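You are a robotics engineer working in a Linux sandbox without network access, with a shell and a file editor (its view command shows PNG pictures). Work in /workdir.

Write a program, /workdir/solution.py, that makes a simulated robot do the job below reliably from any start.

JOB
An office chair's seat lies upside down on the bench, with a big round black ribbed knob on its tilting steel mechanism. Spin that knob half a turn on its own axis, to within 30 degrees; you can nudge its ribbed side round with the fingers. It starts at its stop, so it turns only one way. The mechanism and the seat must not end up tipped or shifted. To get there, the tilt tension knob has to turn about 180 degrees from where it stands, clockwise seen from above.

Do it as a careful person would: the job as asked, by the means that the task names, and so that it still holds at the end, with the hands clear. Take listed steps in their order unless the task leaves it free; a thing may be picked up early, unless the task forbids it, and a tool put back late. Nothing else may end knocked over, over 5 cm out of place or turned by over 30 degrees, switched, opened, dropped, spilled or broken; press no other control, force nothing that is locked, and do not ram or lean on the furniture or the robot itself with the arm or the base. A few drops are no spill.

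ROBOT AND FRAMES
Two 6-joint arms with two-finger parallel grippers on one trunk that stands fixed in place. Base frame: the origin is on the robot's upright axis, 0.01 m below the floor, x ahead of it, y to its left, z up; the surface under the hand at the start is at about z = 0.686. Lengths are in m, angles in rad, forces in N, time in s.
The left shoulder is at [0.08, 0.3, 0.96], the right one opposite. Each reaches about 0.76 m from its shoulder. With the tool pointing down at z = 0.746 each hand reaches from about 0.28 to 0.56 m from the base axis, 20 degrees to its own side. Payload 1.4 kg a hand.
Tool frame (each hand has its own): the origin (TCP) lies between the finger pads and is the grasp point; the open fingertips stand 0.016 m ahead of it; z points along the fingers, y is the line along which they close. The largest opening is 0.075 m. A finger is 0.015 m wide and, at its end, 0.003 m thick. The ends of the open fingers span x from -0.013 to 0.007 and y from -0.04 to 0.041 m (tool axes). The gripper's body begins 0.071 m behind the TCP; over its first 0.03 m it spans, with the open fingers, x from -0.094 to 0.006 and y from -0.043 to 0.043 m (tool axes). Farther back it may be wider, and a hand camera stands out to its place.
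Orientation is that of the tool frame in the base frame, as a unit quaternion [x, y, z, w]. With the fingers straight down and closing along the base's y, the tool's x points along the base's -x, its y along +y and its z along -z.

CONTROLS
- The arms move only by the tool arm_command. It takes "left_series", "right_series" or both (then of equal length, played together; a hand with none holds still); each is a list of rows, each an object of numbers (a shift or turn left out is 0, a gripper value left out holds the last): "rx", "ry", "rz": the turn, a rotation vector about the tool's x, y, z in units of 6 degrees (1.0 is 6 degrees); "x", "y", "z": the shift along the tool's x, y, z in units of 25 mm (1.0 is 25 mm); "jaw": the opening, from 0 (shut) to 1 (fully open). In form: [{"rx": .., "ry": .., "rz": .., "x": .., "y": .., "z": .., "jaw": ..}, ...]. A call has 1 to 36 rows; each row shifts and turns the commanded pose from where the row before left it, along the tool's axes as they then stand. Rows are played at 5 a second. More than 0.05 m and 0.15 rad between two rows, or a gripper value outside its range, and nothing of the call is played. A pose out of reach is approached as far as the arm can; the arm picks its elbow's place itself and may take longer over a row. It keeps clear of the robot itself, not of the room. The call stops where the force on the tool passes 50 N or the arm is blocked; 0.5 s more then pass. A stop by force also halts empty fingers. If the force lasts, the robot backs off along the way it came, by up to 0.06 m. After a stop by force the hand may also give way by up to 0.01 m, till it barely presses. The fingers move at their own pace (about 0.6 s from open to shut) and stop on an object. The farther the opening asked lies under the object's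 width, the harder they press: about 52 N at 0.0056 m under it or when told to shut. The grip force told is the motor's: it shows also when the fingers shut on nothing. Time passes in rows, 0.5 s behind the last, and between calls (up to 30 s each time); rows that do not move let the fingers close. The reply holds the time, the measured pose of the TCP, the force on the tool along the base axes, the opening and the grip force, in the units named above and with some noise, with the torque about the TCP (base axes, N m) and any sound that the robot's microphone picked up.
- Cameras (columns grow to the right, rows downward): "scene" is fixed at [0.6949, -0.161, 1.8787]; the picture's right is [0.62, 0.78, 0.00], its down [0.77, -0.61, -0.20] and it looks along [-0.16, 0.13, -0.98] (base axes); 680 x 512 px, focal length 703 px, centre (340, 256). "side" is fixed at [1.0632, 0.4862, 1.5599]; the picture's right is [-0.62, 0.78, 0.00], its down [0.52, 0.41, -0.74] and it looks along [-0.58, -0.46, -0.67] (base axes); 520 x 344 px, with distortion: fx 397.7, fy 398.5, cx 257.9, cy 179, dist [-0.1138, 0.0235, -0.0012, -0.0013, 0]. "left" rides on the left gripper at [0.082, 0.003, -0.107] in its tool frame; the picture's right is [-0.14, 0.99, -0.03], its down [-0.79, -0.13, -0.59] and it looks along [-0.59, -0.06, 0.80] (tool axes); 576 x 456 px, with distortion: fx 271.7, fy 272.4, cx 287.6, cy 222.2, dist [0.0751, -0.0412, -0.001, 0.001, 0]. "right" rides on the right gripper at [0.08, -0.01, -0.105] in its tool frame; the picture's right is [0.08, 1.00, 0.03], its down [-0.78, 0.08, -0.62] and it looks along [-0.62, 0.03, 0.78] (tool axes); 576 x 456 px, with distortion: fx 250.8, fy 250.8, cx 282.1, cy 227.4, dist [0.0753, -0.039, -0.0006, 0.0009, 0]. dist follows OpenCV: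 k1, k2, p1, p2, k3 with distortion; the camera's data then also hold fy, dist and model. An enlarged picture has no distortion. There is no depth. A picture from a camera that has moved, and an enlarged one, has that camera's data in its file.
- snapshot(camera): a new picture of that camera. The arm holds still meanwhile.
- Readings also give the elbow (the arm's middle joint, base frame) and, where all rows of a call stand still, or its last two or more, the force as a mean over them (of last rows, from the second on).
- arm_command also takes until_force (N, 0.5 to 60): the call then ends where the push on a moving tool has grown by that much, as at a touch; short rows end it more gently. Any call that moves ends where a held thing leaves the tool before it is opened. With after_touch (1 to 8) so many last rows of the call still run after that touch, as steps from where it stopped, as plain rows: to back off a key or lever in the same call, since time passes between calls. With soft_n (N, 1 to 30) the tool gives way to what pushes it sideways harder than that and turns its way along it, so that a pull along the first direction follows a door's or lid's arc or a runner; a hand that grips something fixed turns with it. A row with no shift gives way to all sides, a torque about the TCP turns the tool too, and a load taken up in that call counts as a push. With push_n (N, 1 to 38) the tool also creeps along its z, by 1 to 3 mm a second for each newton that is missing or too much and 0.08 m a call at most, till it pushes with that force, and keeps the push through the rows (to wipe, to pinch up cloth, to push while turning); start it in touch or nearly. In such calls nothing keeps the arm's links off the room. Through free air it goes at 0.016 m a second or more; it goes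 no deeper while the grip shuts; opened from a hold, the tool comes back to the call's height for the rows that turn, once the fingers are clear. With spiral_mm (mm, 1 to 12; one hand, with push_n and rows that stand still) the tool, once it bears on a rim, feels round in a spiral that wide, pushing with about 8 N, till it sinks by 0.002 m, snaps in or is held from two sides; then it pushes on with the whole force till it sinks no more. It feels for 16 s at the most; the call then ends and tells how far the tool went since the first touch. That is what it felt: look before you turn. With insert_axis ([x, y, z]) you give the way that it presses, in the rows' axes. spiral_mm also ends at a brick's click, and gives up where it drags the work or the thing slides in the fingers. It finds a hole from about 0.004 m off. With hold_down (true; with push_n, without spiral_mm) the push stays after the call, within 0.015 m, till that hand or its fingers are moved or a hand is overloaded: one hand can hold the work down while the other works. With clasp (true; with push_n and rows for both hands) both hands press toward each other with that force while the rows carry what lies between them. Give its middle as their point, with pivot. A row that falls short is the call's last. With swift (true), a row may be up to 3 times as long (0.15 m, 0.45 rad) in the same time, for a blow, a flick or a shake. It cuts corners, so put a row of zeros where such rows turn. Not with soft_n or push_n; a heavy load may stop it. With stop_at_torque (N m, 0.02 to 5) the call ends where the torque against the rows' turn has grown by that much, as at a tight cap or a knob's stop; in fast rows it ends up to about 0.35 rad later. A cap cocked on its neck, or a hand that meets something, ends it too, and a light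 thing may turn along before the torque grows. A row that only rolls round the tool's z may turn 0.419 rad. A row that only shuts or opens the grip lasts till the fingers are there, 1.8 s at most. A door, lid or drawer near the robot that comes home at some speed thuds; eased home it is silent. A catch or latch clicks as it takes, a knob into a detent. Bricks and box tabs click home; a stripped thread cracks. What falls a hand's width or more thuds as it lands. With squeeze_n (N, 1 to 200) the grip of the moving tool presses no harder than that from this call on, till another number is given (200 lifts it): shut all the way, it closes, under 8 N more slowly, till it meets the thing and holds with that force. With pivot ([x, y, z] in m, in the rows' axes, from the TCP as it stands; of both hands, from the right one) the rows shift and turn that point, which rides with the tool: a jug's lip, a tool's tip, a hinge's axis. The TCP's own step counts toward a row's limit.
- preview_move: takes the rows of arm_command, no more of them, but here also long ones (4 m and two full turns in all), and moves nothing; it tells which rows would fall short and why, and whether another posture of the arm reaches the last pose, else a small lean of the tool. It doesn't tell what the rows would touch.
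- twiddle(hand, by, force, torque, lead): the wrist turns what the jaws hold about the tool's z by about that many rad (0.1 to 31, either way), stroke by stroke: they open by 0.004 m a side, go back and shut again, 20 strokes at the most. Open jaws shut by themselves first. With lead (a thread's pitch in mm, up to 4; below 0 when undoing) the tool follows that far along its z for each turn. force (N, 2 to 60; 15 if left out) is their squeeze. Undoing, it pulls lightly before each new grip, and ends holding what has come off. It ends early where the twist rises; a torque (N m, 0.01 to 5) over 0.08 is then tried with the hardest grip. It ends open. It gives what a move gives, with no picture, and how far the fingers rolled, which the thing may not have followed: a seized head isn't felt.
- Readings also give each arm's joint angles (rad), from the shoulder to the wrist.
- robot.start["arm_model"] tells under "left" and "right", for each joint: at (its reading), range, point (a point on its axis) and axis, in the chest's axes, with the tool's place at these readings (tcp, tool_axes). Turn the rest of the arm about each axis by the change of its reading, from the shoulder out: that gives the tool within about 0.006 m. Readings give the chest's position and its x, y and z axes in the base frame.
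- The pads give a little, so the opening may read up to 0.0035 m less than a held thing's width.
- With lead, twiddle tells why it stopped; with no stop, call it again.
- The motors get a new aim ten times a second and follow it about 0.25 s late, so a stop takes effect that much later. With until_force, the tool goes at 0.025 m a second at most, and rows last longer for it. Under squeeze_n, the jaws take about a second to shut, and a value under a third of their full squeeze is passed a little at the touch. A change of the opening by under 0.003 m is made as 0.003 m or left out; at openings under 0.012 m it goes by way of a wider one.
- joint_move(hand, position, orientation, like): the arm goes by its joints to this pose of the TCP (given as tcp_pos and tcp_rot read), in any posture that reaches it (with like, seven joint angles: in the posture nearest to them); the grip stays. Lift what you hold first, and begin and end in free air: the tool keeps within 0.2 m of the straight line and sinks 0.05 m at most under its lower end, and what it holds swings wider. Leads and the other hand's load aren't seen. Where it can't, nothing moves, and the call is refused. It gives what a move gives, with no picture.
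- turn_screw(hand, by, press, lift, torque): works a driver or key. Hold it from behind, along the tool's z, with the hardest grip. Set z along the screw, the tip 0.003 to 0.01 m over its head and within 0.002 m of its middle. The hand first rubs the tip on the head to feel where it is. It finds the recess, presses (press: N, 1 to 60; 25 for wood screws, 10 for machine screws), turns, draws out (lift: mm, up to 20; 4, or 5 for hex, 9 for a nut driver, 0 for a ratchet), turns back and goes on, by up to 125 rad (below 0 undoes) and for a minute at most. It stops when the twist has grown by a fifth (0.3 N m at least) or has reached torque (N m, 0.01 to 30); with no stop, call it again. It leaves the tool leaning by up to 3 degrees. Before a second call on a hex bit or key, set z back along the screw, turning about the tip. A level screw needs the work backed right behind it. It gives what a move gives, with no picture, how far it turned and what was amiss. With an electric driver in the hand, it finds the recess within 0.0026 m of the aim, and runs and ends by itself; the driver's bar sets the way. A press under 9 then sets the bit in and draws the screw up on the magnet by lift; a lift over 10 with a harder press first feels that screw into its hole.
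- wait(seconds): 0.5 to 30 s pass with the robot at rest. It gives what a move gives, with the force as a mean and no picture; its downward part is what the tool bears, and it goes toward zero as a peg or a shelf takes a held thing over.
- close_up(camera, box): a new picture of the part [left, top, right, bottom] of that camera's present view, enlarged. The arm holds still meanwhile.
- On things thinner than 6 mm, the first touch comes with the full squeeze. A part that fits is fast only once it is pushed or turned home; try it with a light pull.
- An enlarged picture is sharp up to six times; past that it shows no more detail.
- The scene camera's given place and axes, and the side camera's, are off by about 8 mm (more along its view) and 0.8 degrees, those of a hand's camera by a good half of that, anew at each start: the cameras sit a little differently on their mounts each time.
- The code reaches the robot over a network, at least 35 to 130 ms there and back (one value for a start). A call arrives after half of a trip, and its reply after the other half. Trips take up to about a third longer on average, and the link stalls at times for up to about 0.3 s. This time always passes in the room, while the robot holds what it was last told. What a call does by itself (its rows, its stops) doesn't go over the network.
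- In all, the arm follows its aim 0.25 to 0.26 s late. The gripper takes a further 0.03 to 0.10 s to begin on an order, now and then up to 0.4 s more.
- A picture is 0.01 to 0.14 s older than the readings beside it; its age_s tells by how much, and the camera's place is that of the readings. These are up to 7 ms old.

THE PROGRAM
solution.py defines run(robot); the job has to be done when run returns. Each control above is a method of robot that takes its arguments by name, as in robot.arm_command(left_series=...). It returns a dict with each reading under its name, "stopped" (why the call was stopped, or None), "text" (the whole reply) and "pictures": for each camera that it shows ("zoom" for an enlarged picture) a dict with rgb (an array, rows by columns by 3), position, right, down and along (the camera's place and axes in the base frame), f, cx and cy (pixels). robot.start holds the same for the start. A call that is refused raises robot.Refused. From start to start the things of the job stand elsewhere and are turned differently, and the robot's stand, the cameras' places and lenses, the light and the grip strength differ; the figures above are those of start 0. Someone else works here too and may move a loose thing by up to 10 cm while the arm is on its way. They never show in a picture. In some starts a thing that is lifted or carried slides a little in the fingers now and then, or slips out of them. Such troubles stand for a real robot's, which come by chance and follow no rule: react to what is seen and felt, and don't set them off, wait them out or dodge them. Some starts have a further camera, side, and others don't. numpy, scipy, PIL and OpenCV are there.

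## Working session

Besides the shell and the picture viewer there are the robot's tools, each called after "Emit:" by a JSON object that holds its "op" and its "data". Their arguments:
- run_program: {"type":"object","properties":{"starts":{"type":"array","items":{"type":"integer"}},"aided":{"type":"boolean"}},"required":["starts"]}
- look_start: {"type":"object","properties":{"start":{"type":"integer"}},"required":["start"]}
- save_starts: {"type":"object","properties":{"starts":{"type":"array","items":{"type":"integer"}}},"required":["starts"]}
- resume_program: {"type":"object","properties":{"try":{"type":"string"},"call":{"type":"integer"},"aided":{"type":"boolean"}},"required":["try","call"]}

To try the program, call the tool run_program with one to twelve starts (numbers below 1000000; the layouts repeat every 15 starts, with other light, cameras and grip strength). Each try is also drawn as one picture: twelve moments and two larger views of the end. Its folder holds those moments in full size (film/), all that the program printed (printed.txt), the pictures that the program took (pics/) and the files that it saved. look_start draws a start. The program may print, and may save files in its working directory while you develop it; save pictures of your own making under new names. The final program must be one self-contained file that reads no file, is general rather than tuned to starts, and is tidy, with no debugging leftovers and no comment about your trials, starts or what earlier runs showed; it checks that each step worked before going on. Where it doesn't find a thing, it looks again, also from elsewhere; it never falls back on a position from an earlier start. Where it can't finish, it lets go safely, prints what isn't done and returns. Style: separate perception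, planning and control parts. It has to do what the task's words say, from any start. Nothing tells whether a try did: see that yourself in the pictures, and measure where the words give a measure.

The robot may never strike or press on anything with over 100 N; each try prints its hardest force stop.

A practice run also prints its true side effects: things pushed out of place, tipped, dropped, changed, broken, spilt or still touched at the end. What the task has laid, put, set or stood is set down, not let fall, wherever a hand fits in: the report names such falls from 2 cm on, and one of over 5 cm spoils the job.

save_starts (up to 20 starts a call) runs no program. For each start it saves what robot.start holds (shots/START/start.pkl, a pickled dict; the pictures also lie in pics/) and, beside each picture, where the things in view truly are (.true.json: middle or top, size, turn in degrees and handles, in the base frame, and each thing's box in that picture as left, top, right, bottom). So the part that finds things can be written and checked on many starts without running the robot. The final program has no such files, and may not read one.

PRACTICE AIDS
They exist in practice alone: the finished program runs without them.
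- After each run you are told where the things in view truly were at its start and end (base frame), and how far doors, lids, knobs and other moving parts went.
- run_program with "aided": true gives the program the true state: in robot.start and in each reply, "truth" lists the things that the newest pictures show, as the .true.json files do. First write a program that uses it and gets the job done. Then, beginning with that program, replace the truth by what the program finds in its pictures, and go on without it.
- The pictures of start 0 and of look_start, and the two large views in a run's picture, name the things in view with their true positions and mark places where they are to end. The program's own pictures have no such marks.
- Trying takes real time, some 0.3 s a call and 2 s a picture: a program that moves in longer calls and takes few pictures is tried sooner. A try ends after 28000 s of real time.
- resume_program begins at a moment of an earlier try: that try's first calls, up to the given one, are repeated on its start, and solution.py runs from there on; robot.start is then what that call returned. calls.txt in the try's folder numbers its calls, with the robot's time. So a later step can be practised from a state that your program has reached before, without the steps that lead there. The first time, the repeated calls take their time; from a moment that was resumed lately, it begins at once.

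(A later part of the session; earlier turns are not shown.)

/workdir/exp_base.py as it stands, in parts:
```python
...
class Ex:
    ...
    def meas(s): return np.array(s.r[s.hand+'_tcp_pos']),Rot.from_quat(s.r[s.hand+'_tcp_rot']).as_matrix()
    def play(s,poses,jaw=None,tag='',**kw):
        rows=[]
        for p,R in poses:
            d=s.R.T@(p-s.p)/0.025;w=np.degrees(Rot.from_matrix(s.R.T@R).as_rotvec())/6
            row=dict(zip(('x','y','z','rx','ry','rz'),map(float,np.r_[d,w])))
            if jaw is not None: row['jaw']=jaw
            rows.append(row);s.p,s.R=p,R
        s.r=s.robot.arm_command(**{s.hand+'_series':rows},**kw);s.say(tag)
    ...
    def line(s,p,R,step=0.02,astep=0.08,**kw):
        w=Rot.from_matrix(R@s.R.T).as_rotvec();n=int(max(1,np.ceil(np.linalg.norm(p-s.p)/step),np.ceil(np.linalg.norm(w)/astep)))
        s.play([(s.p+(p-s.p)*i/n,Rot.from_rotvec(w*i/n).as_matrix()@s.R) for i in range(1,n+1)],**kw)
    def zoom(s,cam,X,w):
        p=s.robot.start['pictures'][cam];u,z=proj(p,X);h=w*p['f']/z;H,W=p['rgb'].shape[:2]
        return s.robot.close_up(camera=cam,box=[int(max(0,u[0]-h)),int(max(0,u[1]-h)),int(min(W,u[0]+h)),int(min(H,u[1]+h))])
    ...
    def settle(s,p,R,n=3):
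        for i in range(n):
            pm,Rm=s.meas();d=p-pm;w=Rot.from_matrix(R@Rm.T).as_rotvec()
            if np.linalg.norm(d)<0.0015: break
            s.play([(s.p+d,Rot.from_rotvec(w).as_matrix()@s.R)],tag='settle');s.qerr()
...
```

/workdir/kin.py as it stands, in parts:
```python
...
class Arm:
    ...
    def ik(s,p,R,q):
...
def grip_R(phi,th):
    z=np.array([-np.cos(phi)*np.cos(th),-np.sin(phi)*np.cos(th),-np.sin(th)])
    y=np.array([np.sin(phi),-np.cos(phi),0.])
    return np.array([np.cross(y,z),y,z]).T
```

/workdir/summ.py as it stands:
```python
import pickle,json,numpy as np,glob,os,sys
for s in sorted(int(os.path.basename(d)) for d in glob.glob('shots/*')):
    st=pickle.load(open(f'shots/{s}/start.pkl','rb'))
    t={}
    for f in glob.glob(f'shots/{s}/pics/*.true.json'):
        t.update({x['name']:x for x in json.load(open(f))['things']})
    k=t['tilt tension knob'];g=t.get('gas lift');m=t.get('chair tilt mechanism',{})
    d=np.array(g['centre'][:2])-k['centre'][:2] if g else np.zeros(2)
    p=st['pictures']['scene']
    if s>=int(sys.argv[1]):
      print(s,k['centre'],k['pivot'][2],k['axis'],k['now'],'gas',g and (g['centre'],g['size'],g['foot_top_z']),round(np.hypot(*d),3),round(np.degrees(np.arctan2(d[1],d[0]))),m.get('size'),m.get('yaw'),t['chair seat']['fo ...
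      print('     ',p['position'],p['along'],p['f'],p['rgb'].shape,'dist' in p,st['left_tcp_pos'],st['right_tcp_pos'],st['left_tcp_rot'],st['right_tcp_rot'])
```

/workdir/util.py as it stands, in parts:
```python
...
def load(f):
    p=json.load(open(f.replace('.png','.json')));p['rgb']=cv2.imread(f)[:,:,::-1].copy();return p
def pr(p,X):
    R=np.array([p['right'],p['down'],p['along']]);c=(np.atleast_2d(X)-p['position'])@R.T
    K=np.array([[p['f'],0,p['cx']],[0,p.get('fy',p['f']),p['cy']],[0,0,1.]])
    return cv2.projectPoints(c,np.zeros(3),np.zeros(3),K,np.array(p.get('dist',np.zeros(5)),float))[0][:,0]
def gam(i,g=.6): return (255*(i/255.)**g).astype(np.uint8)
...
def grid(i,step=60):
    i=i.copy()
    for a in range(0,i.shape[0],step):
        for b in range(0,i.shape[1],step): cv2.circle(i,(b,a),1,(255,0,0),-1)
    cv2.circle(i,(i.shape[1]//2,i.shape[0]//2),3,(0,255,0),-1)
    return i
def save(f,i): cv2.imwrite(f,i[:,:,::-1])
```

View /workdir/a.png

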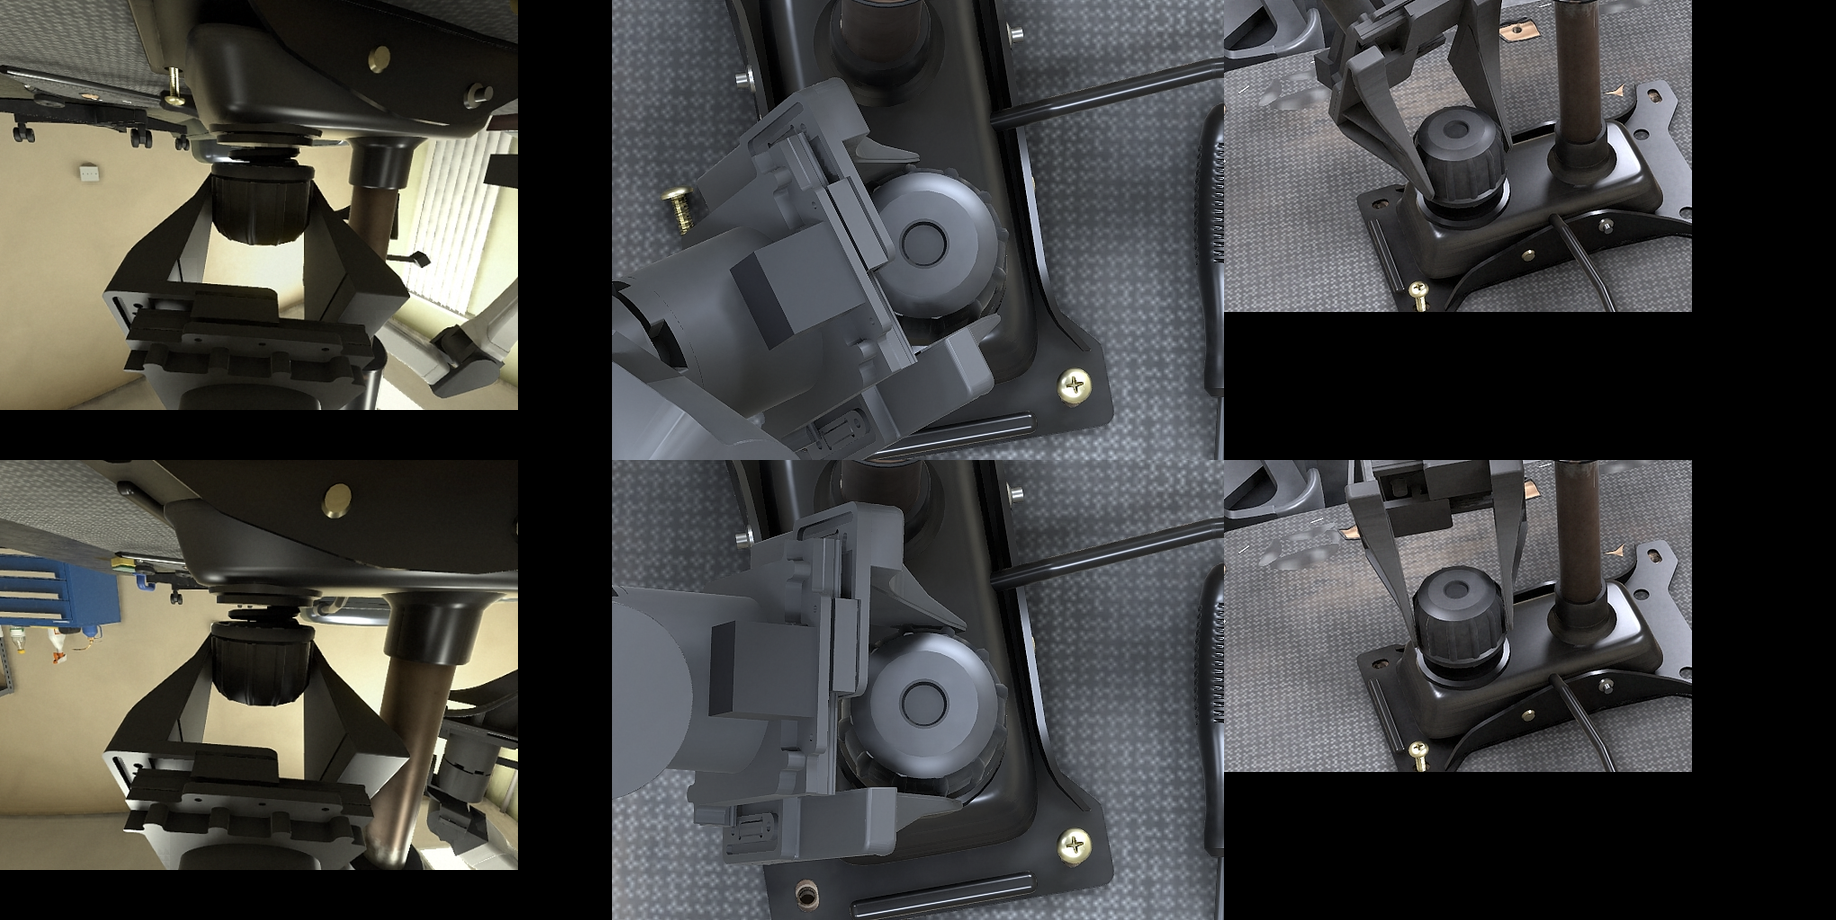

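```bash
cd /workdir; cat > e2.py <<'E'
def run(robot):
    e=Ex(robot);cam=robot.start['pictures']['scene']['position']
    P=np.array([.62,-.3,1.1]);v=P-cam;v/=np.linalg.norm(v)
    z=np.array([1.,0,0]);z-=v*(v@z);z/=np.linalg.norm(z)
    R=np.array([v,np.cross(z,v),z]).T
    out=[]
    def shot():
        a=robot.snapshot(camera='right')['pictures']['right'];b=e.zoom('scene',e.p-.06*e.R[:,2]-.03*e.R[:,0],.1)['pictures']['zoom'];c=e.zoom('scene',e.p-.12*e.R[:,2],.18)['pictures']['zoom'];d=e.zoom('side',e.p-.06*e.R[:,2]-.03*e.R[:,0],.1)['pictures']['zoom']
        out.append((e.meas(),a,b,c,d))
    e.line(e.p+[0,0,.08],e.R,tag='up')
    e.line(P,R,tag='pre');e.settle(P,R);shot()
    e.play([(e.p,e.R)],jaw=0,squeeze_n=25,tag='shut');shot()
    e.play([(e.p,e.R)],jaw=.5,tag='half');shot()
    e.play([(e.p,e.R)],jaw=1,tag='open')
    R2=R@Rot.from_rotvec([0,0,np.pi/2]).as_matrix()
    e.line(P,R2,tag='roll');e.settle(P,R2);shot()
    pickle.dump(out,open('grip.pkl','wb'))
E
cat kin.py exp_base.py e2.py > solution.py
python -c "
import pickle,numpy as np
from scipy.spatial.transform import Rotation as Rot
np.set_printoptions(precision=3,suppress=True)
for n in range(20):
    s=pickle.load(open(f'shots/{n}/start.pkl','rb'))
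    for h in ('right','left'):
        R=Rot.from_quat(s[h+'_tcp_rot']).as_matrix();p=s['pictures'][h]
        print(n,h,R.T@(p['position']-s[h+'_tcp_pos']),R.T@p['along'],p['f'],p['rgb'].shape,s[h+'_opening'],end=' | ')
    print()
"
```

```text
0 right [ 0.08  -0.011 -0.105] [-0.622  0.027  0.783] 250.8 (456, 576, 3) 0.0749 | 0 left [ 0.081  0.004 -0.108] [-0.588 -0.063  0.806] 271.7 (456, 576, 3) 0.0749 | 
1 right [ 0.087 -0.004 -0.104] [-0.624  0.063  0.779] 222.3 (456, 576, 3) 0.075 | 1 left [ 0.085  0.003 -0.102] [-0.544 -0.051  0.838] 233.7 (456, 576, 3) 0.075 | 
2 right [ 0.083 -0.01  -0.105] [-0.588  0.098  0.803] 260.7 (456, 576, 3) 0.0752 | 2 left [ 0.08   0.01  -0.104] [-0.653 -0.092  0.752] 268.1 (456, 576, 3) 0.0752 | 
3 right [ 0.087 -0.007 -0.106] [-0.542  0.103  0.834] 254.0 (456, 576, 3) 0.0749 | 3 left [ 0.083  0.007 -0.104] [-0.665 -0.105  0.739] 259.4 (456, 576, 3) 0.0749 | 
4 right [ 0.086 -0.007 -0.106] [-0.594  0.067  0.801] 255.8 (456, 576, 3) 0.075 | 4 left [ 0.085  0.014 -0.106] [-0.586 -0.036  0.81 ] 207.8 (456, 576, 3) 0.075 | 
5 right [ 0.089 -0.009 -0.107] [-0.546  0.089  0.833] 215.5 (456, 576, 3) 0.0749 | 5 left [ 0.088  0.002 -0.107] [-0.665 -0.098  0.741] 260.1 (456, 576, 3) 0.0749 | 
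6 right [ 0.082 -0.01  -0.107] [-0.658  0.01   0.753] 244.6 (456, 576, 3) 0.075 | 6 left [ 0.077  0.007 -0.103] [-0.618 -0.125  0.776] 259.3 (456, 576, 3) 0.075 | 
7 right [ 0.088 -0.011 -0.105] [-0.585  0.044  0.81 ] 275.3 (456, 576, 3) 0.0751 | 7 left [ 0.084  0.008 -0.104] [-0.652 -0.116  0.75 ] 271.2 (456, 576, 3) 0.0751 | 
8 right [ 0.082 -0.01  -0.107] [-0.568  0.093  0.817] 273.5 (456, 576, 3) 0.0749 | 8 left [ 0.089  0.008 -0.108] [-0.615 -0.127  0.778] 271.8 (456, 576, 3) 0.0749 | 
9 right [ 0.079 -0.007 -0.103] [-0.6   0.02  0.8 ] 274.7 (456, 576, 3) 0.075 | 9 left [ 0.083  0.002 -0.105] [-0.571 -0.096  0.816] 243.4 (456, 576, 3) 0.075 | 
10 right [ 0.085 -0.012 -0.106] [-0.608  0.093  0.789] 293.2 (456, 576, 3) 0.075 | 10 left [ 0.08   0.009 -0.104] [-0.563 -0.035  0.826] 259.0 (456, 576, 3) 0.075 | 
11 right [ 0.086 -0.007 -0.106] [-0.642  0.036  0.766] 250.4 (456, 576, 3) 0.0751 | 11 left [ 0.083  0.002 -0.106] [-0.594 -0.068  0.802] 249.2 (456, 576, 3) 0.0751 | 
12 right [ 0.077 -0.012 -0.103] [-0.623  0.031  0.781] 228.9 (456, 576, 3) 0.0749 | 12 left [ 0.081  0.005 -0.105] [-0.624 -0.105  0.775] 213.8 (456, 576, 3) 0.0749 | 
13 right [ 0.091 -0.005 -0.108] [-0.543  0.125  0.83 ] 237.3 (456, 576, 3) 0.0751 | 13 left [ 0.084  0.007 -0.103] [-0.573  0.002  0.82 ] 231.7 (456, 576, 3) 0.0751 | 
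14 right [ 0.086 -0.003 -0.106] [-0.627  0.054  0.777] 231.8 (456, 576, 3) 0.075 | 14 left [ 0.078  0.005 -0.104] [-0.55  -0.086  0.831] 214.1 (456, 576, 3) 0.075 | 
15 right [ 0.086 -0.013 -0.103] [-0.62   0.115  0.776] 237.4 (456, 576, 3) 0.075 | 15 left [ 0.083  0.01  -0.106] [-0.654 -0.124  0.747] 216.6 (456, 576, 3) 0.075 | 
16 right [ 0.087 -0.014 -0.101] [-0.658  0.087  0.748] 266.4 (456, 576, 3) 0.075 | 16 left [ 0.086  0.015 -0.104] [-0.549 -0.013  0.836] 253.9 (456, 576, 3) 0.075 | 
17 right [ 0.08  -0.009 -0.107] [-0.594  0.031  0.803] 261.0 (456, 576, 3) 0.0752 | 17 left [ 0.083  0.003 -0.105] [-0.661 -0.002  0.75 ] 248.8 (456, 576, 3) 0.0752 | 
18 right [ 0.078 -0.009 -0.103] [-0.604  0.047  0.796] 241.9 (456, 576, 3) 0.075 | 18 left [ 0.083  0.007 -0.105] [-0.595 -0.055  0.802] 246.2 (456, 576, 3) 0.075 | 
19 right [ 0.081 -0.012 -0.102] [-0.59   0.094  0.802] 294.9 (456, 576, 3) 0.075 | 19 left [ 0.087  0.004 -0.106] [-0.668 -0.089  0.739] 275.6 (456, 576, 3) 0.075 | 
```

Emit:
{"op": "run_program", "data": {"starts": [0], "aided": true}}

```text
start 0: the program ran to its end; ended at 20 s after 24 calls; force stops 0; side effects: none; picture: runs/005_start0/film.png
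truly, at the start (base frame, m): tilt tension knob middle [0.585, -0.04, 0.839], turned to 0.0 degrees (shut 0.0, open 720.0); chair seat middle [0.536, -0.012, 0.728], turned 61.0 degrees; left-hand loop armrest middle [0.487, -0.511, 0.741], turned -113.0 degrees; seat height lever middle [0.611, 0.176, 0.802], turned to -0.0 degrees (shut 0.0, open 9.0); machine screw middle [0.513, -0.093, 0.763], turned -129.0 degrees; machine screw middle [0.465, -0.481, 0.691], turned -146.0 degrees; machine screw middle [0.458, -0.504, 0.691], turned 102.0 degrees; small trim screw middle [0.505, -0.484, 0.688], turned -91.0 degrees; machine screw middle [0.44, -0.539, 0.691], turned 72.0 degrees; machine screw middle [0.482, -0.536, 0.691], turned -8.0 degrees; right-hand loop armrest middle [0.453, -0.545, 0.728], turned -115.0 degrees; gas lift middle [0.511, 0.001, 0.888], turned 45.0 degrees; tilt housing middle [0.548, -0.019, 0.788], turned to -0.0 degrees (shut 0.0, open 10.0); chair tilt mechanism middle [0.531, -0.01, 0.777], turned 61.0 degrees; small trim screw middle [0.466, -0.582, 0.688], turned -161.0 degrees; long cross-head screwdriver middle [0.686, 0.024, 0.77], turned 137.0 degrees
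truly, at the end (base frame, m): tilt tension knob middle [0.585, -0.04, 0.839], turned to 0.0 degrees (shut 0.0, open 720.0); chair seat middle [0.536, -0.012, 0.728], turned 61.0 degrees; seat height lever middle [0.611, 0.176, 0.802], turned to -0.0 degrees (shut 0.0, open 9.0); gas lift outer tube middle [0.511, 0.001, 1.064], slid to -0.0 (shut 0.0, open 0.097); gas lift middle [0.511, 0.001, 0.888], turned 45.0 degrees; long cross-head screwdriver middle [0.686, 0.024, 0.77], turned 137.0 degrees; chair tilt mechanism middle [0.531, -0.01, 0.777], turned 61.0 degrees; tilt housing middle [0.548, -0.019, 0.788], turned to -0.0 degrees (shut 0.0, open 10.0); machine screw middle [0.513, -0.093, 0.763], turned -129.0 degrees; machine screw middle [0.651, -0.02, 0.768], turned 61.0 degrees; left-hand loop armrest middle [0.487, -0.511, 0.741], turned -113.0 degrees; mobile phone middle [0.795, -0.276, 0.69], turned 136.0 degrees
truly, parts that move: tilt tension knob turns from 0 (shut) to 720 (open) degrees: 0 at the start, 0 to 0 on the way, 0 at the end; seat height lever turns from 0 (shut) to 9 (open) degrees: -0 at the start, -0 to -0 on the way, -0 at the end; tilt housing turns from 0 (shut) to 10 (open) degrees: -0 at the start, -0 to -0 on the way, -0 at the end; gas lift outer tube slides from 0 (shut) to 97 (open) mm: -0 at the start, -0 to -0 on the way, -0 at the end
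up t 1.4 err mm [-2.5 -0.8 -6.4] deg [-0.   0.8 -0. ] az 180.0 F [0.5, -0.7, -1.7] T [-0.02, -0.03, 0.02] op 0.0749 0.0 knob 0.0 [0.585, -0.04, 0.843] None
pre t 5.8 err mm [-2.   0.1  6.2] deg [ 0.5 -0.4  0.1] az 180.0 F [0.7, 0.2, 2.6] T [0.05, 0.11, -0.09] op 0.0749 0.1 knob 0.0 [0.585, -0.04, 0.843] None
settle t 6.7 err mm [-2.   0.7  6.2] deg [ 0.5 -0.4  0.1] az 180.0 F [0.9, -0.7, 2.5] T [0.03, 0.09, -0.05] op 0.0749 0.0 knob 0.0 [0.585, -0.04, 0.843] None
      q [ 0.028  0.222  1.798 -0.356  1.613 -0.173] q-qcmd [  0. -13.  -3.   9.  -2.   9.] model [-0.  0. -1. -0.  2.  1.]
shut t 11.0 err mm [-1.8  0.3  4.7] deg [ 0.4 -0.3  0.2] az 180.1 F [-0.5, 0.2, 1.4] T [-0.01, 0.06, -0.02] op 0.0 3.0 knob 0.0 [0.585, -0.04, 0.843] None
half t 12.6 err mm [-1.8  0.4  4.7] deg [ 0.4 -0.3  0.2] az 180.1 F [-0.7, 0.1, 1.7] T [0.08, 0.06, -0.02] op 0.038 0.0 knob 0.0 [0.585, -0.04, 0.843] None
open t 14.3 err mm [-1.8  0.5  4.7] deg [ 0.4 -0.3  0.2] az 180.1 F [0.0, 0.7, 2.4] T [0.02, 0.07, 0.02] op 0.0749 0.1 knob 0.0 [0.585, -0.04, 0.843] None
roll t 19.1 err mm [-0.6  1.7  5.6] deg [-0.5 -0.5  0.1] az 155.1 F [1.9, 1.5, 3.9] T [-0.05, 0.13, -0.09] op 0.0749 0.2 knob 0.0 [0.585, -0.04, 0.843] None
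settle t 19.9 err mm [0.2 1.4 5.7] deg [-0.5 -0.4  0. ] az 151.1 F [0.7, 1.0, 2.4] T [-0.05, 0.09, -0.04] op 0.0749 0.1 knob 0.0 [0.585, -0.04, 0.843] None
      q [-0.103  0.253  1.901 -0.49   1.485  1.386] q-qcmd [  4.  -6. -11.   9.   4.  -8.] model [ 1.  0.  1.  1.  3. -0.]
```

```bash
cd /workdir; cat > t2.py <<'E'
from util import *
import pickle
o=pickle.load(open('runs/005_start0/grip.pkl','rb'))
def plane(p,O,a,b,ua,ub,s=4000):
    U,V=np.meshgrid(np.arange(*ua,1/s),np.arange(*ub,1/s))
    P=O+U[...,None]*a+V[...,None]*b;uv=pr(p,P.reshape(-1,3)).reshape(*U.shape,2).astype(np.float32)
    return grid(gam(cv2.remap(p['rgb'],uv[...,0],uv[...,1],cv2.INTER_CUBIC)),s//100)
(p,R),a,b,c,d=o[0]
i1=plane(c,p-.04*R[:,0],R[:,2],R[:,1],(-.26,.04),(-.1,.1),3000)
(p,R),a,b,c,d=o[3]
i2=plane(c,p,R[:,2],R[:,0],(-.26,.04),(-.14,.1),3000)
(p,R),a,b,c,d=o[1]
i3=plane(c,p-.04*R[:,0],R[:,2],R[:,1],(-.26,.04),(-.1,.1),3000)
h=cv2.resize(gam(o[0][1]['rgb']),(900,720))
save('a.png',np.vstack([np.hstack([i1,i3]),np.hstack([i2[:720],h])]))
E
python t2.py
```

```text
(no output)
```

View /workdir/a.png

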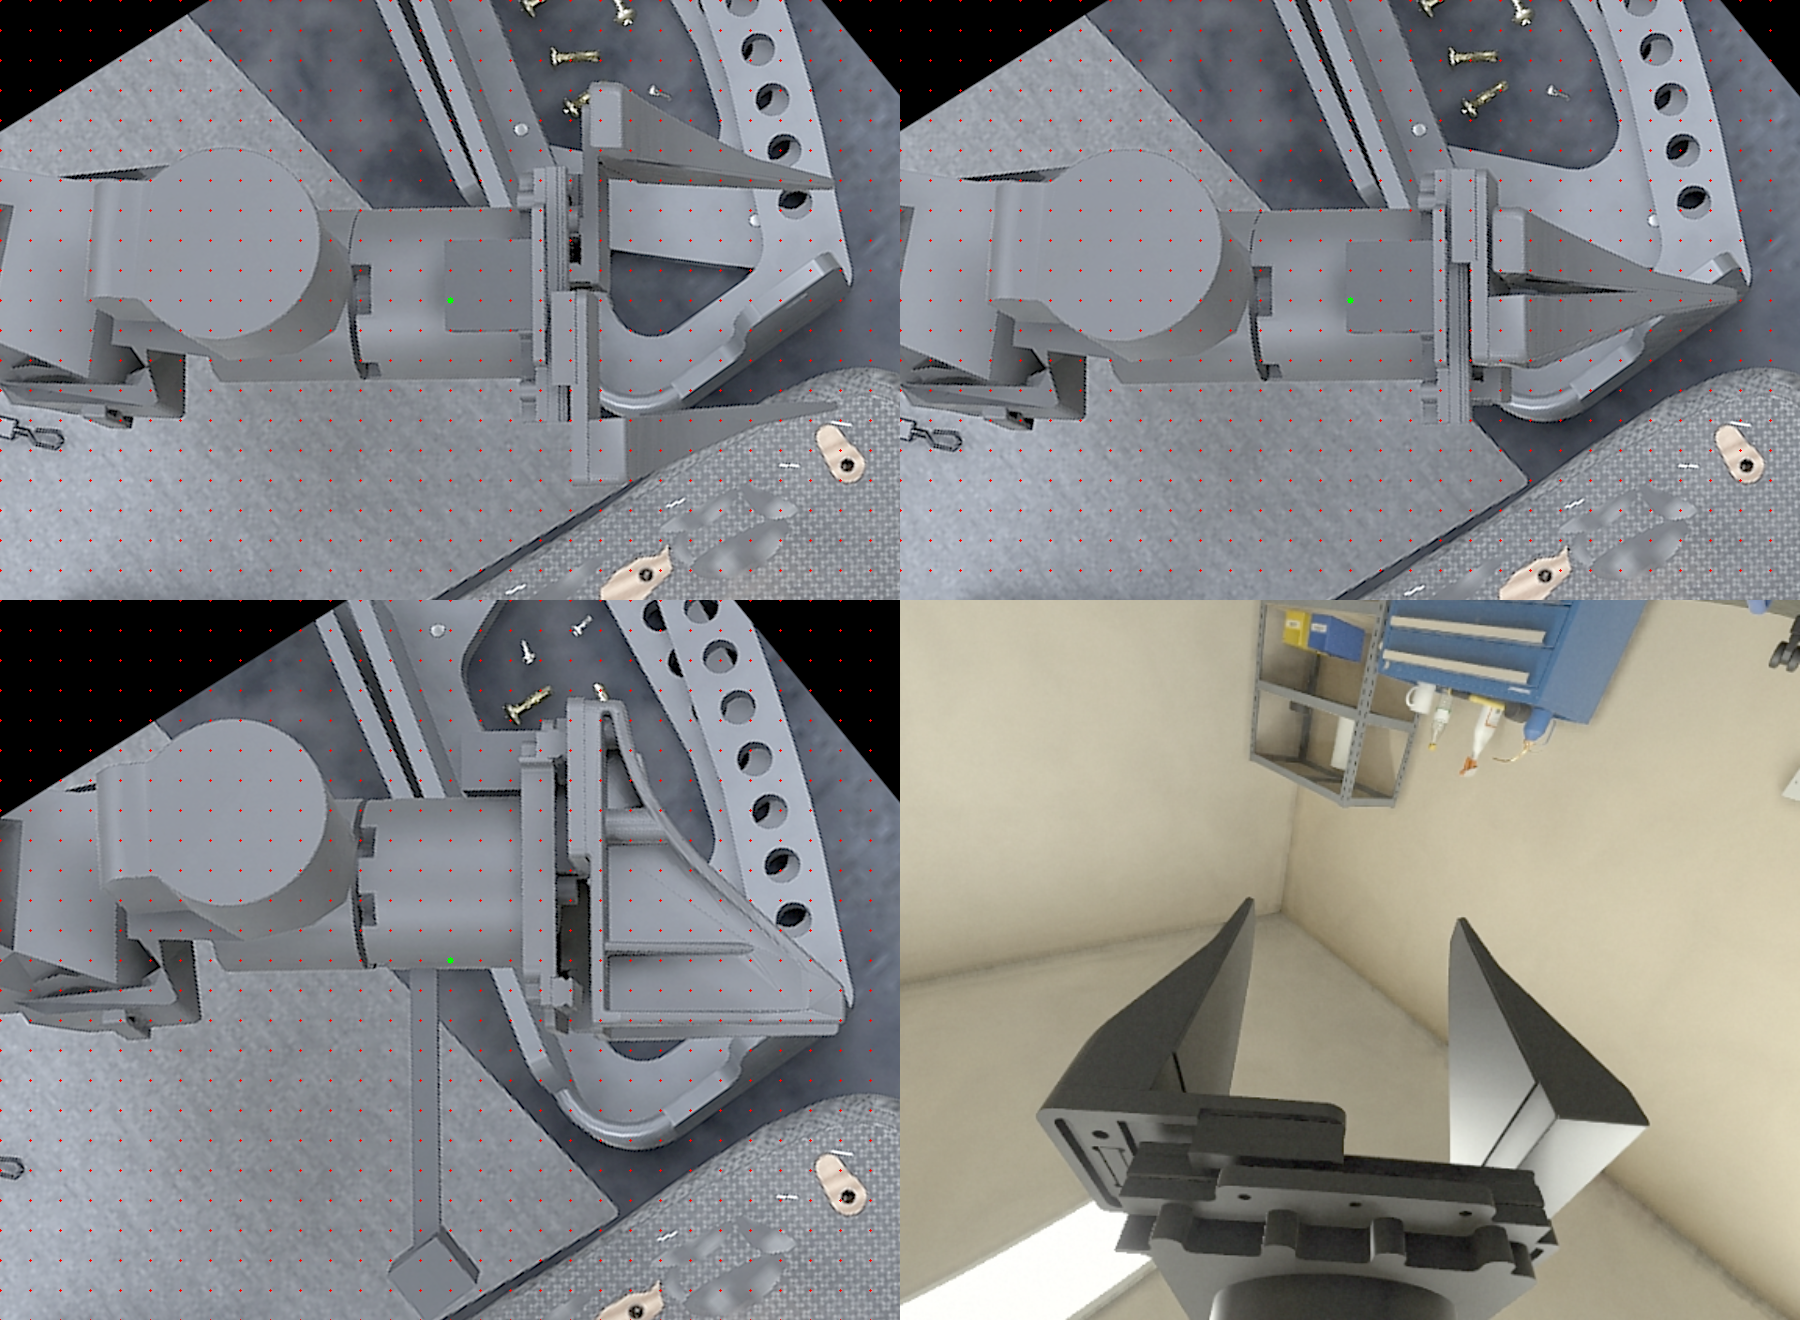

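```bash
cd /workdir; grep -ho '{"name": "gas lift outer[^}]*}' shots/*/pics/*.true.json | head -3; cat > t1.py <<'E'
from kin import *
import pickle,json
np.set_printoptions(precision=2,suppress=True)
def hull(half):
    P=[]
    for z,xt,t in zip(np.linspace(.016,-.071,19),*[np.interp(-np.linspace(.016,-.071,19),[-.016,.04,.055,.071],v) for v in ([-.003,-.055,-.094,-.094],[.003,.02,.026,.026])]):
        for x in np.linspace(.006,xt,8):
            P+=[(x,half+t,z),(x,-half-t,z)]
    return np.array(P)
for n in range(15):
    st=pickle.load(open(f'shots/{n}/start.pkl','rb'))
    t={x['name']:x for x in json.load(open(f'shots/{n}/pics/000_scene.true.json'))['things']}
    k=np.array(t['tilt tension knob']['pivot']);g=np.array(t['gas lift']['centre']);s=k[2]/.843
    a=Arm(st,'right');H=hull(min(.0375,.03*s+.005))
    out=f'{n} s {s:.2f} gas {np.degrees(np.arctan2(*(g-k)[1::-1]))%360:.0f} '
    for th in (17,20,25,30):
        ok=[];cl={}
        for ph in range(200,300,1):
            R=grip_R(np.radians(ph),np.radians(th));p=k+0.004*np.array([np.cos(np.radians(ph)),np.sin(np.radians(ph)),0])
            q=a.ik(p,R,np.array([.5,.5,1.6,0,1.57,0]))
            W=p+H@R.T;d=np.hypot(*(W-g)[:,:2].T)
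            cl[ph]=min((d-.0135*s).min(),np.hypot(np.maximum(d-.025*s,0),np.maximum(k[2]+.112*s-W[:,2],0)).min())
            if q is not None and q[2]>0.6 and (np.minimum(q-a.rng[:,0],a.rng[:,1]-q)>0.1).all(): ok.append(ph);ql=q
        lo=lambda c:max([p for p in cl if cl[p]<c]+[199])+1
        out+=f' | {th}: {lo(.008)}/{lo(.012)}/{lo(.016)}-'+(f'{ok[-1]}' if ok else '--')
    print(out,ql)
E
python t1.py
```

```text
{"name": "gas lift outer tube", "centre": [0.542, 0.015, 1.011], "moves": "slides", "axis": [0.0, 0.0, -1.0], "now": -0.0, "shut_open": [0.0, 0.093], "box": [259, 314, 293, 394]}
{"name": "gas lift outer tube", "centre": [0.542, 0.015, 1.011], "moves": "slides", "axis": [0.0, 0.0, -1.0], "now": -0.0, "shut_open": [0.0, 0.093], "box": [406, 360, 488, 467]}
{"name": "gas lift outer tube", "centre": [0.542, 0.015, 1.011], "moves": "slides", "axis": [0.0, 0.0, -1.0], "now": -0.0, "shut_open": [0.0, 0.093], "box": [321, 185, 357, 271]}
0 s 1.00 gas 151  | 17: 235/239/243-275 | 20: 239/243/247-274 | 25: 246/251/255-273 | 30: 254/259/263-272 [ 0.25  1.23  0.64  0.92  0.56 -1.16]
1 s 0.95 gas 150  | 17: 235/238/242-270 | 20: 238/242/246-269 | 25: 245/249/253-267 | 30: 253/257/262-265 [ 0.27  1.33  0.65  0.62  0.62 -0.93]
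2 s 1.06 gas 147  | 17: 220/227/234-251 | 20: 225/232/239-249 | 25: 233/240/246-243 | 30: 241/248/254-235 [ 0.38  1.2   0.62  0.36  1.08 -0.32]
3 s 1.10 gas 145  | 17: 211/218/224-265 | 20: 211/222/229-264 | 25: 211/230/237-262 | 30: 230/237/245-259 [ 0.13  1.05  0.66  0.92  0.61 -0.98]
4 s 1.07 gas 146  | 17: 215/223/231-260 | 20: 222/228/236-258 | 25: 230/236/243-254 | 30: 237/244/251-249 [ 0.26  1.14  0.65  0.56  0.79 -0.6 ]
5 s 0.94 gas 157  | 17: 242/245/249-279 | 20: 245/249/253-278 | 25: 252/256/260-276 | 30: 260/265/269-273 [ 0.46  1.35  0.64  0.55  0.65 -0.86]
6 s 0.94 gas 156  | 17: 241/245/248-272 | 20: 245/248/252-270 | 25: 251/256/260-267 | 30: 259/264/268-263 [ 0.51  1.37  0.63  0.34  0.8  -0.6 ]
7 s 1.08 gas 312  | 17: 285/287/290-280 | 20: 284/287/289-279 | 25: 284/286/289-278 | 30: 283/286/288-277 [ 0.32  1.11  0.6   1.11  0.56 -1.2 ]
8 s 1.07 gas 147  | 17: 216/224/232-257 | 20: 223/230/237-255 | 25: 231/238/244-251 | 30: 238/245/252-246 [ 0.24  1.17  0.61  0.55  0.82 -0.58]
9 s 1.09 gas 148  | 17: 215/221/228-252 | 20: 215/227/233-249 | 25: 228/235/241-243 | 30: 235/242/249-235 [ 0.37  1.15  0.61  0.42  1.07 -0.33]
10 s 1.10 gas 153  | 17: 220/226/232-265 | 20: 220/231/237-263 | 25: 231/238/245-259 | 30: 239/246/253-254 [ 0.31  1.09  0.65  0.63  0.77 -0.64]
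11 s 0.94 gas 145  | 17: 231/234/238-282 | 20: 235/238/242-283 | 25: 242/246/250-283 | 30: 250/254/258-284 [ 0.23  1.31  0.66  1.2   0.52 -1.6 ]
12 s 0.95 gas 157  | 17: 242/246/249-274 | 20: 246/250/253-273 | 25: 253/257/261-271 | 30: 261/265/269-268 [ 0.38  1.32  0.66  0.56  0.65 -0.85]
13 s 0.95 gas 148  | 17: 234/237/241-267 | 20: 237/241/245-266 | 25: 244/248/252-264 | 30: 252/256/261-262 [ 0.2   1.31  0.65  0.65  0.62 -0.95]
14 s 1.09 gas 148  | 17: 215/222/229-266 | 20: 215/227/234-265 | 25: 229/235/242-263 | 30: 236/243/250-260 [ 0.18  1.1   0.62  0.87  0.63 -0.93]
```

Emit:
{"op": "save_starts", "data": {"starts": [20,21,22,23,24,25,26,27,28,29,30,31,32,33,34,35,36,37,38,39]}}

```text
shots/20: start.pkl, pics/000_scene.true.json, pics/000_right.true.json, pics/000_left.true.json, pics/000_side.true.json
shots/21: start.pkl, pics/000_scene.true.json, pics/000_right.true.json, pics/000_left.true.json, pics/000_side.true.json
shots/22: start.pkl, pics/000_scene.true.json, pics/000_right.true.json, pics/000_left.true.json, pics/000_side.true.json
shots/23: start.pkl, pics/000_scene.true.json, pics/000_right.true.json, pics/000_left.true.json, pics/000_side.true.json
shots/24: start.pkl, pics/000_scene.true.json, pics/000_right.true.json, pics/000_left.true.json, pics/000_side.true.json
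shots/25: start.pkl, pics/000_scene.true.json, pics/000_right.true.json, pics/000_left.true.json, pics/000_side.true.json
shots/26: start.pkl, pics/000_scene.true.json, pics/000_right.true.json, pics/000_left.true.json, pics/000_side.true.json
shots/27: start.pkl, pics/000_scene.true.json, pics/000_right.true.json, pics/000_left.true.json, pics/000_side.true.json
shots/28: start.pkl, pics/000_scene.true.json, pics/000_right.true.json, pics/000_left.true.json, pics/000_side.true.json
shots/29: start.pkl, pics/000_scene.true.json, pics/000_right.true.json, pics/000_left.true.json, pics/000_side.true.json
shots/30: start.pkl, pics/000_scene.true.json, pics/000_right.true.json, pics/000_left.true.json, pics/000_side.true.json
shots/31: start.pkl, pics/000_scene.true.json, pics/000_right.true.json, pics/000_left.true.json, pics/000_side.true.json
shots/32: start.pkl, pics/000_scene.true.json, pics/000_right.true.json, pics/000_left.true.json, pics/000_side.true.json
shots/33: start.pkl, pics/000_scene.true.json, pics/000_right.true.json, pics/000_left.true.json, pics/000_side.true.json
shots/34: start.pkl, pics/000_scene.true.json, pics/000_right.true.json, pics/000_left.true.json, pics/000_side.true.json
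shots/35: start.pkl, pics/000_scene.true.json, pics/000_right.true.json, pics/000_left.true.json, pics/000_side.true.json
shots/36: start.pkl, pics/000_scene.true.json, pics/000_right.true.json, pics/000_left.true.json, pics/000_side.true.json
shots/37: start.pkl, pics/000_scene.true.json, pics/000_right.true.json, pics/000_left.true.json, pics/000_side.true.json
shots/38: start.pkl, pics/000_scene.true.json, pics/000_right.true.json, pics/000_left.true.json, pics/000_side.true.json
shots/39: start.pkl, pics/000_scene.true.json, pics/000_right.true.json, pics/000_left.true.json, pics/000_side.true.json
```

Emit:
{"op": "save_starts", "data": {"starts": [40,41,42,43,44,45,46,47,48,49,50,51,52,53,54,55,56,57,58,59]}}

```text
shots/40: start.pkl, pics/000_scene.true.json, pics/000_right.true.json, pics/000_left.true.json, pics/000_side.true.json
shots/41: start.pkl, pics/000_scene.true.json, pics/000_right.true.json, pics/000_left.true.json, pics/000_side.true.json
shots/42: start.pkl, pics/000_scene.true.json, pics/000_right.true.json, pics/000_left.true.json, pics/000_side.true.json
shots/43: start.pkl, pics/000_scene.true.json, pics/000_right.true.json, pics/000_left.true.json, pics/000_side.true.json
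shots/44: start.pkl, pics/000_scene.true.json, pics/000_right.true.json, pics/000_left.true.json, pics/000_side.true.json
shots/45: start.pkl, pics/000_scene.true.json, pics/000_right.true.json, pics/000_left.true.json, pics/000_side.true.json
shots/46: start.pkl, pics/000_scene.true.json, pics/000_right.true.json, pics/000_left.true.json, pics/000_side.true.json
shots/47: start.pkl, pics/000_scene.true.json, pics/000_right.true.json, pics/000_left.true.json, pics/000_side.true.json
shots/48: start.pkl, pics/000_scene.true.json, pics/000_right.true.json, pics/000_left.true.json, pics/000_side.true.json
shots/49: start.pkl, pics/000_scene.true.json, pics/000_right.true.json, pics/000_left.true.json, pics/000_side.true.json
shots/50: start.pkl, pics/000_scene.true.json, pics/000_right.true.json, pics/000_left.true.json, pics/000_side.true.json
shots/51: start.pkl, pics/000_scene.true.json, pics/000_right.true.json, pics/000_left.true.json, pics/000_side.true.json
shots/52: start.pkl, pics/000_scene.true.json, pics/000_right.true.json, pics/000_left.true.json, pics/000_side.true.json
shots/53: start.pkl, pics/000_scene.true.json, pics/000_right.true.json, pics/000_left.true.json, pics/000_side.true.json
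shots/54: start.pkl, pics/000_scene.true.json, pics/000_right.true.json, pics/000_left.true.json, pics/000_side.true.json
shots/55: start.pkl, pics/000_scene.true.json, pics/000_right.true.json, pics/000_left.true.json, pics/000_side.true.json
shots/56: start.pkl, pics/000_scene.true.json, pics/000_right.true.json, pics/000_left.true.json, pics/000_side.true.json
shots/57: start.pkl, pics/000_scene.true.json, pics/000_right.true.json, pics/000_left.true.json, pics/000_side.true.json
shots/58: start.pkl, pics/000_scene.true.json, pics/000_right.true.json, pics/000_left.true.json, pics/000_side.true.json
shots/59: start.pkl, pics/000_scene.true.json, pics/000_right.true.json, pics/000_left.true.json, pics/000_side.true.json
```

Emit:
{"op": "save_starts", "data": {"starts": [60,61,62,63,64,65,66,67,68,69,70,71,72,73,74,82,97,112,127,142]}}

```text
shots/60: start.pkl, pics/000_scene.true.json, pics/000_right.true.json, pics/000_left.true.json, pics/000_side.true.json
shots/61: start.pkl, pics/000_scene.true.json, pics/000_right.true.json, pics/000_left.true.json, pics/000_side.true.json
shots/62: start.pkl, pics/000_scene.true.json, pics/000_right.true.json, pics/000_left.true.json, pics/000_side.true.json
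shots/63: start.pkl, pics/000_scene.true.json, pics/000_right.true.json, pics/000_left.true.json, pics/000_side.true.json
shots/64: start.pkl, pics/000_scene.true.json, pics/000_right.true.json, pics/000_left.true.json, pics/000_side.true.json
shots/65: start.pkl, pics/000_scene.true.json, pics/000_right.true.json, pics/000_left.true.json, pics/000_side.true.json
shots/66: start.pkl, pics/000_scene.true.json, pics/000_right.true.json, pics/000_left.true.json, pics/000_side.true.json
shots/67: start.pkl, pics/000_scene.true.json, pics/000_right.true.json, pics/000_left.true.json, pics/000_side.true.json
shots/68: start.pkl, pics/000_scene.true.json, pics/000_right.true.json, pics/000_left.true.json, pics/000_side.true.json
shots/69: start.pkl, pics/000_scene.true.json, pics/000_right.true.json, pics/000_left.true.json, pics/000_side.true.json
shots/70: start.pkl, pics/000_scene.true.json, pics/000_right.true.json, pics/000_left.true.json, pics/000_side.true.json
shots/71: start.pkl, pics/000_scene.true.json, pics/000_right.true.json, pics/000_left.true.json, pics/000_side.true.json
shots/72: start.pkl, pics/000_scene.true.json, pics/000_right.true.json, pics/000_left.true.json, pics/000_side.true.json
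shots/73: start.pkl, pics/000_scene.true.json, pics/000_right.true.json, pics/000_left.true.json, pics/000_side.true.json
shots/74: start.pkl, pics/000_scene.true.json, pics/000_right.true.json, pics/000_left.true.json, pics/000_side.true.json
shots/82: start.pkl, pics/000_scene.true.json, pics/000_right.true.json, pics/000_left.true.json, pics/000_side.true.json
shots/97: start.pkl, pics/000_scene.true.json, pics/000_right.true.json, pics/000_left.true.json, pics/000_side.true.json
shots/112: start.pkl, pics/000_scene.true.json, pics/000_right.true.json, pics/000_left.true.json, pics/000_side.true.json
shots/127: start.pkl, pics/000_scene.true.json, pics/000_right.true.json, pics/000_left.true.json, pics/000_side.true.json
shots/142: start.pkl, pics/000_scene.true.json, pics/000_right.true.json, pics/000_left.true.json, pics/000_side.true.json
```

```bash
cd /workdir; python summ.py 20 | grep -v '^  ' | cut -c1-50,85-260 | awk '{print}' | sed 's/scene.*left//' | head -64 | cut -c1-200 | awk 'NR%4==0 || !/side/'; python - <<'E'
import pickle,json,glob,numpy as np,os
from PIL import Image
ss=sorted(int(os.path.basename(d)) for d in glob.glob('shots/*'))
W=Image.new('RGB',(200*10,200*8))
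for i,s in enumerate(ss):
    t={x['name']:x for x in json.load(open(f'shots/{s}/pics/000_scene.true.json'))['things']}
    if 'tilt tension knob' not in t: print('no knob',s);continue
    b=t['tilt tension knob']['box'];c=((b[0]+b[2])//2,(b[1]+b[3])//2)
    W.paste(Image.open(f'shots/{s}/pics/000_scene.png').crop((c[0]-50,c[1]-50,c[0]+50,c[1]+50)).resize((200,200),Image.BICUBIC),(200*(i%10),200*(i//10)))
W.save('a.png')
E
```

```text
23 [0.664, -0.051, 0.897] 0.901 [0.0, 0.0, -1.0] 0.03, 0.029, 0.187], [0.856, 1.043]) 0.092 147 [0.199, 0.269, 0.041] 58.0 [0.731, 0.821] ['', 'side']
27 [0.591, 0.035, 0.8] 0.803 [0.0, 0.0, -1.0] 0.0 , 0.026, 0.167], [0.763, 0.93]) 0.082 157 [0.177, 0.239, 0.037] 67.0 [0.652, 0.733] ['', 'side']
31 [0.614, -0.027, 0.794] 0.797 [0.0, 0.0, -1.0] 0027, 0.026, 0.168], [0.757, 0.925]) 0.083 150 [0.179, 0.241, 0.037] 60.0 [0.645, 0.726] ['', 'side']
35 [0.562, 0.078, 0.786] 0.79 [0.0, 0.0, -1.0] 0.0, 0.026, 0.166], [0.75, 0.916]) 0.082 157 [0.176, 0.238, 0.037] 67.0 [0.639, 0.719] ['', 'side']
39 [0.668, 0.009, 0.914] 0.918 [0.0, 0.0, -1.0] 0.3, 0.03, 0.192], [0.872, 1.064]) 0.094 148 [0.204, 0.275, 0.042] 58.0 [0.744, 0.837] ['', 'side']
43 [0.628, -0.062, 0.801] 0.805 [0.0, 0.0, -1.0] 0.027, 0.026, 0.168], [0.765, 0.933]) 0.082 148 [0.179, 0.241, 0.037] 58.0 [0.653, 0.734] ['', 'side']
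47 [0.67, 0.019, 0.887] 0.891 [0.0, 0.0, -1.0] 0.09, 0.028, 0.185], [0.846, 1.031]) 0.09 147 [0.196, 0.265, 0.041] 57.0 [0.724, 0.813] ['', 'side']
51 [0.581, 0.108, 0.79] 0.793 [0.0, 0.0, -1.0] 0.06, 0.026, 0.167], [0.753, 0.92]) 0.082 156 [0.177, 0.24, 0.037] 66.0 [0.642, 0.722] ['', 'side']
55 [0.625, -0.007, 0.921] 0.925 [0.0, 0.0, -1.0] 003, 0.03, 0.193], [0.878, 1.071]) 0.094 153 [0.204, 0.276, 0.042] 63.0 [0.751, 0.843] ['', 'side']
59 [0.618, -0.076, 0.913] 0.917 [0.0, 0.0, -1.0] 0.03, 0.029, 0.191], [0.871, 1.062]) 0.093 148 [0.203, 0.274, 0.042] 58.0 [0.744, 0.836] ['', 'side']
63 [0.616, -0.107, 0.924] 0.928 [0.0, 0.0, -1.0] 0.031, 0.03, 0.193], [0.882, 1.075]) 0.095 145 [0.205, 0.277, 0.043] 55.0 [0.753, 0.846] ['', 'side']
67 [0.549, -0.01, 0.907] 0.912 [0.0, 0.0, -1.0] 0.3, 0.03, 0.192], [0.865, 1.057]) 0.094 -48 [0.204, 0.275, 0.042] -139.0 [0.738, 0.83] ['', 'side']
71 [0.538, -0.06, 0.791] 0.795 [0.0, 0.0, -1.0] 0.026, 0.026, 0.166], [0.755, 0.921]) 0.08 145 [0.176, 0.238, 0.036] 55.0 [0.645, 0.725] ['', 'side']
82 [0.549, -0.01, 0.907] 0.912 [0.0, 0.0, -1.0] 0.3, 0.03, 0.192], [0.865, 1.057]) 0.094 -48 [0.204, 0.275, 0.042] -139.0 [0.738, 0.83] ['', 'side']
142 [0.549, -0.01, 0.907] 0.912 [0.0, 0.0, -1.0] 003, 0.03, 0.192], [0.865, 1.057]) 0.094 -48 [0.204, 0.275, 0.042] -139.0 [0.738, 0.83] ['', 'side']
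```

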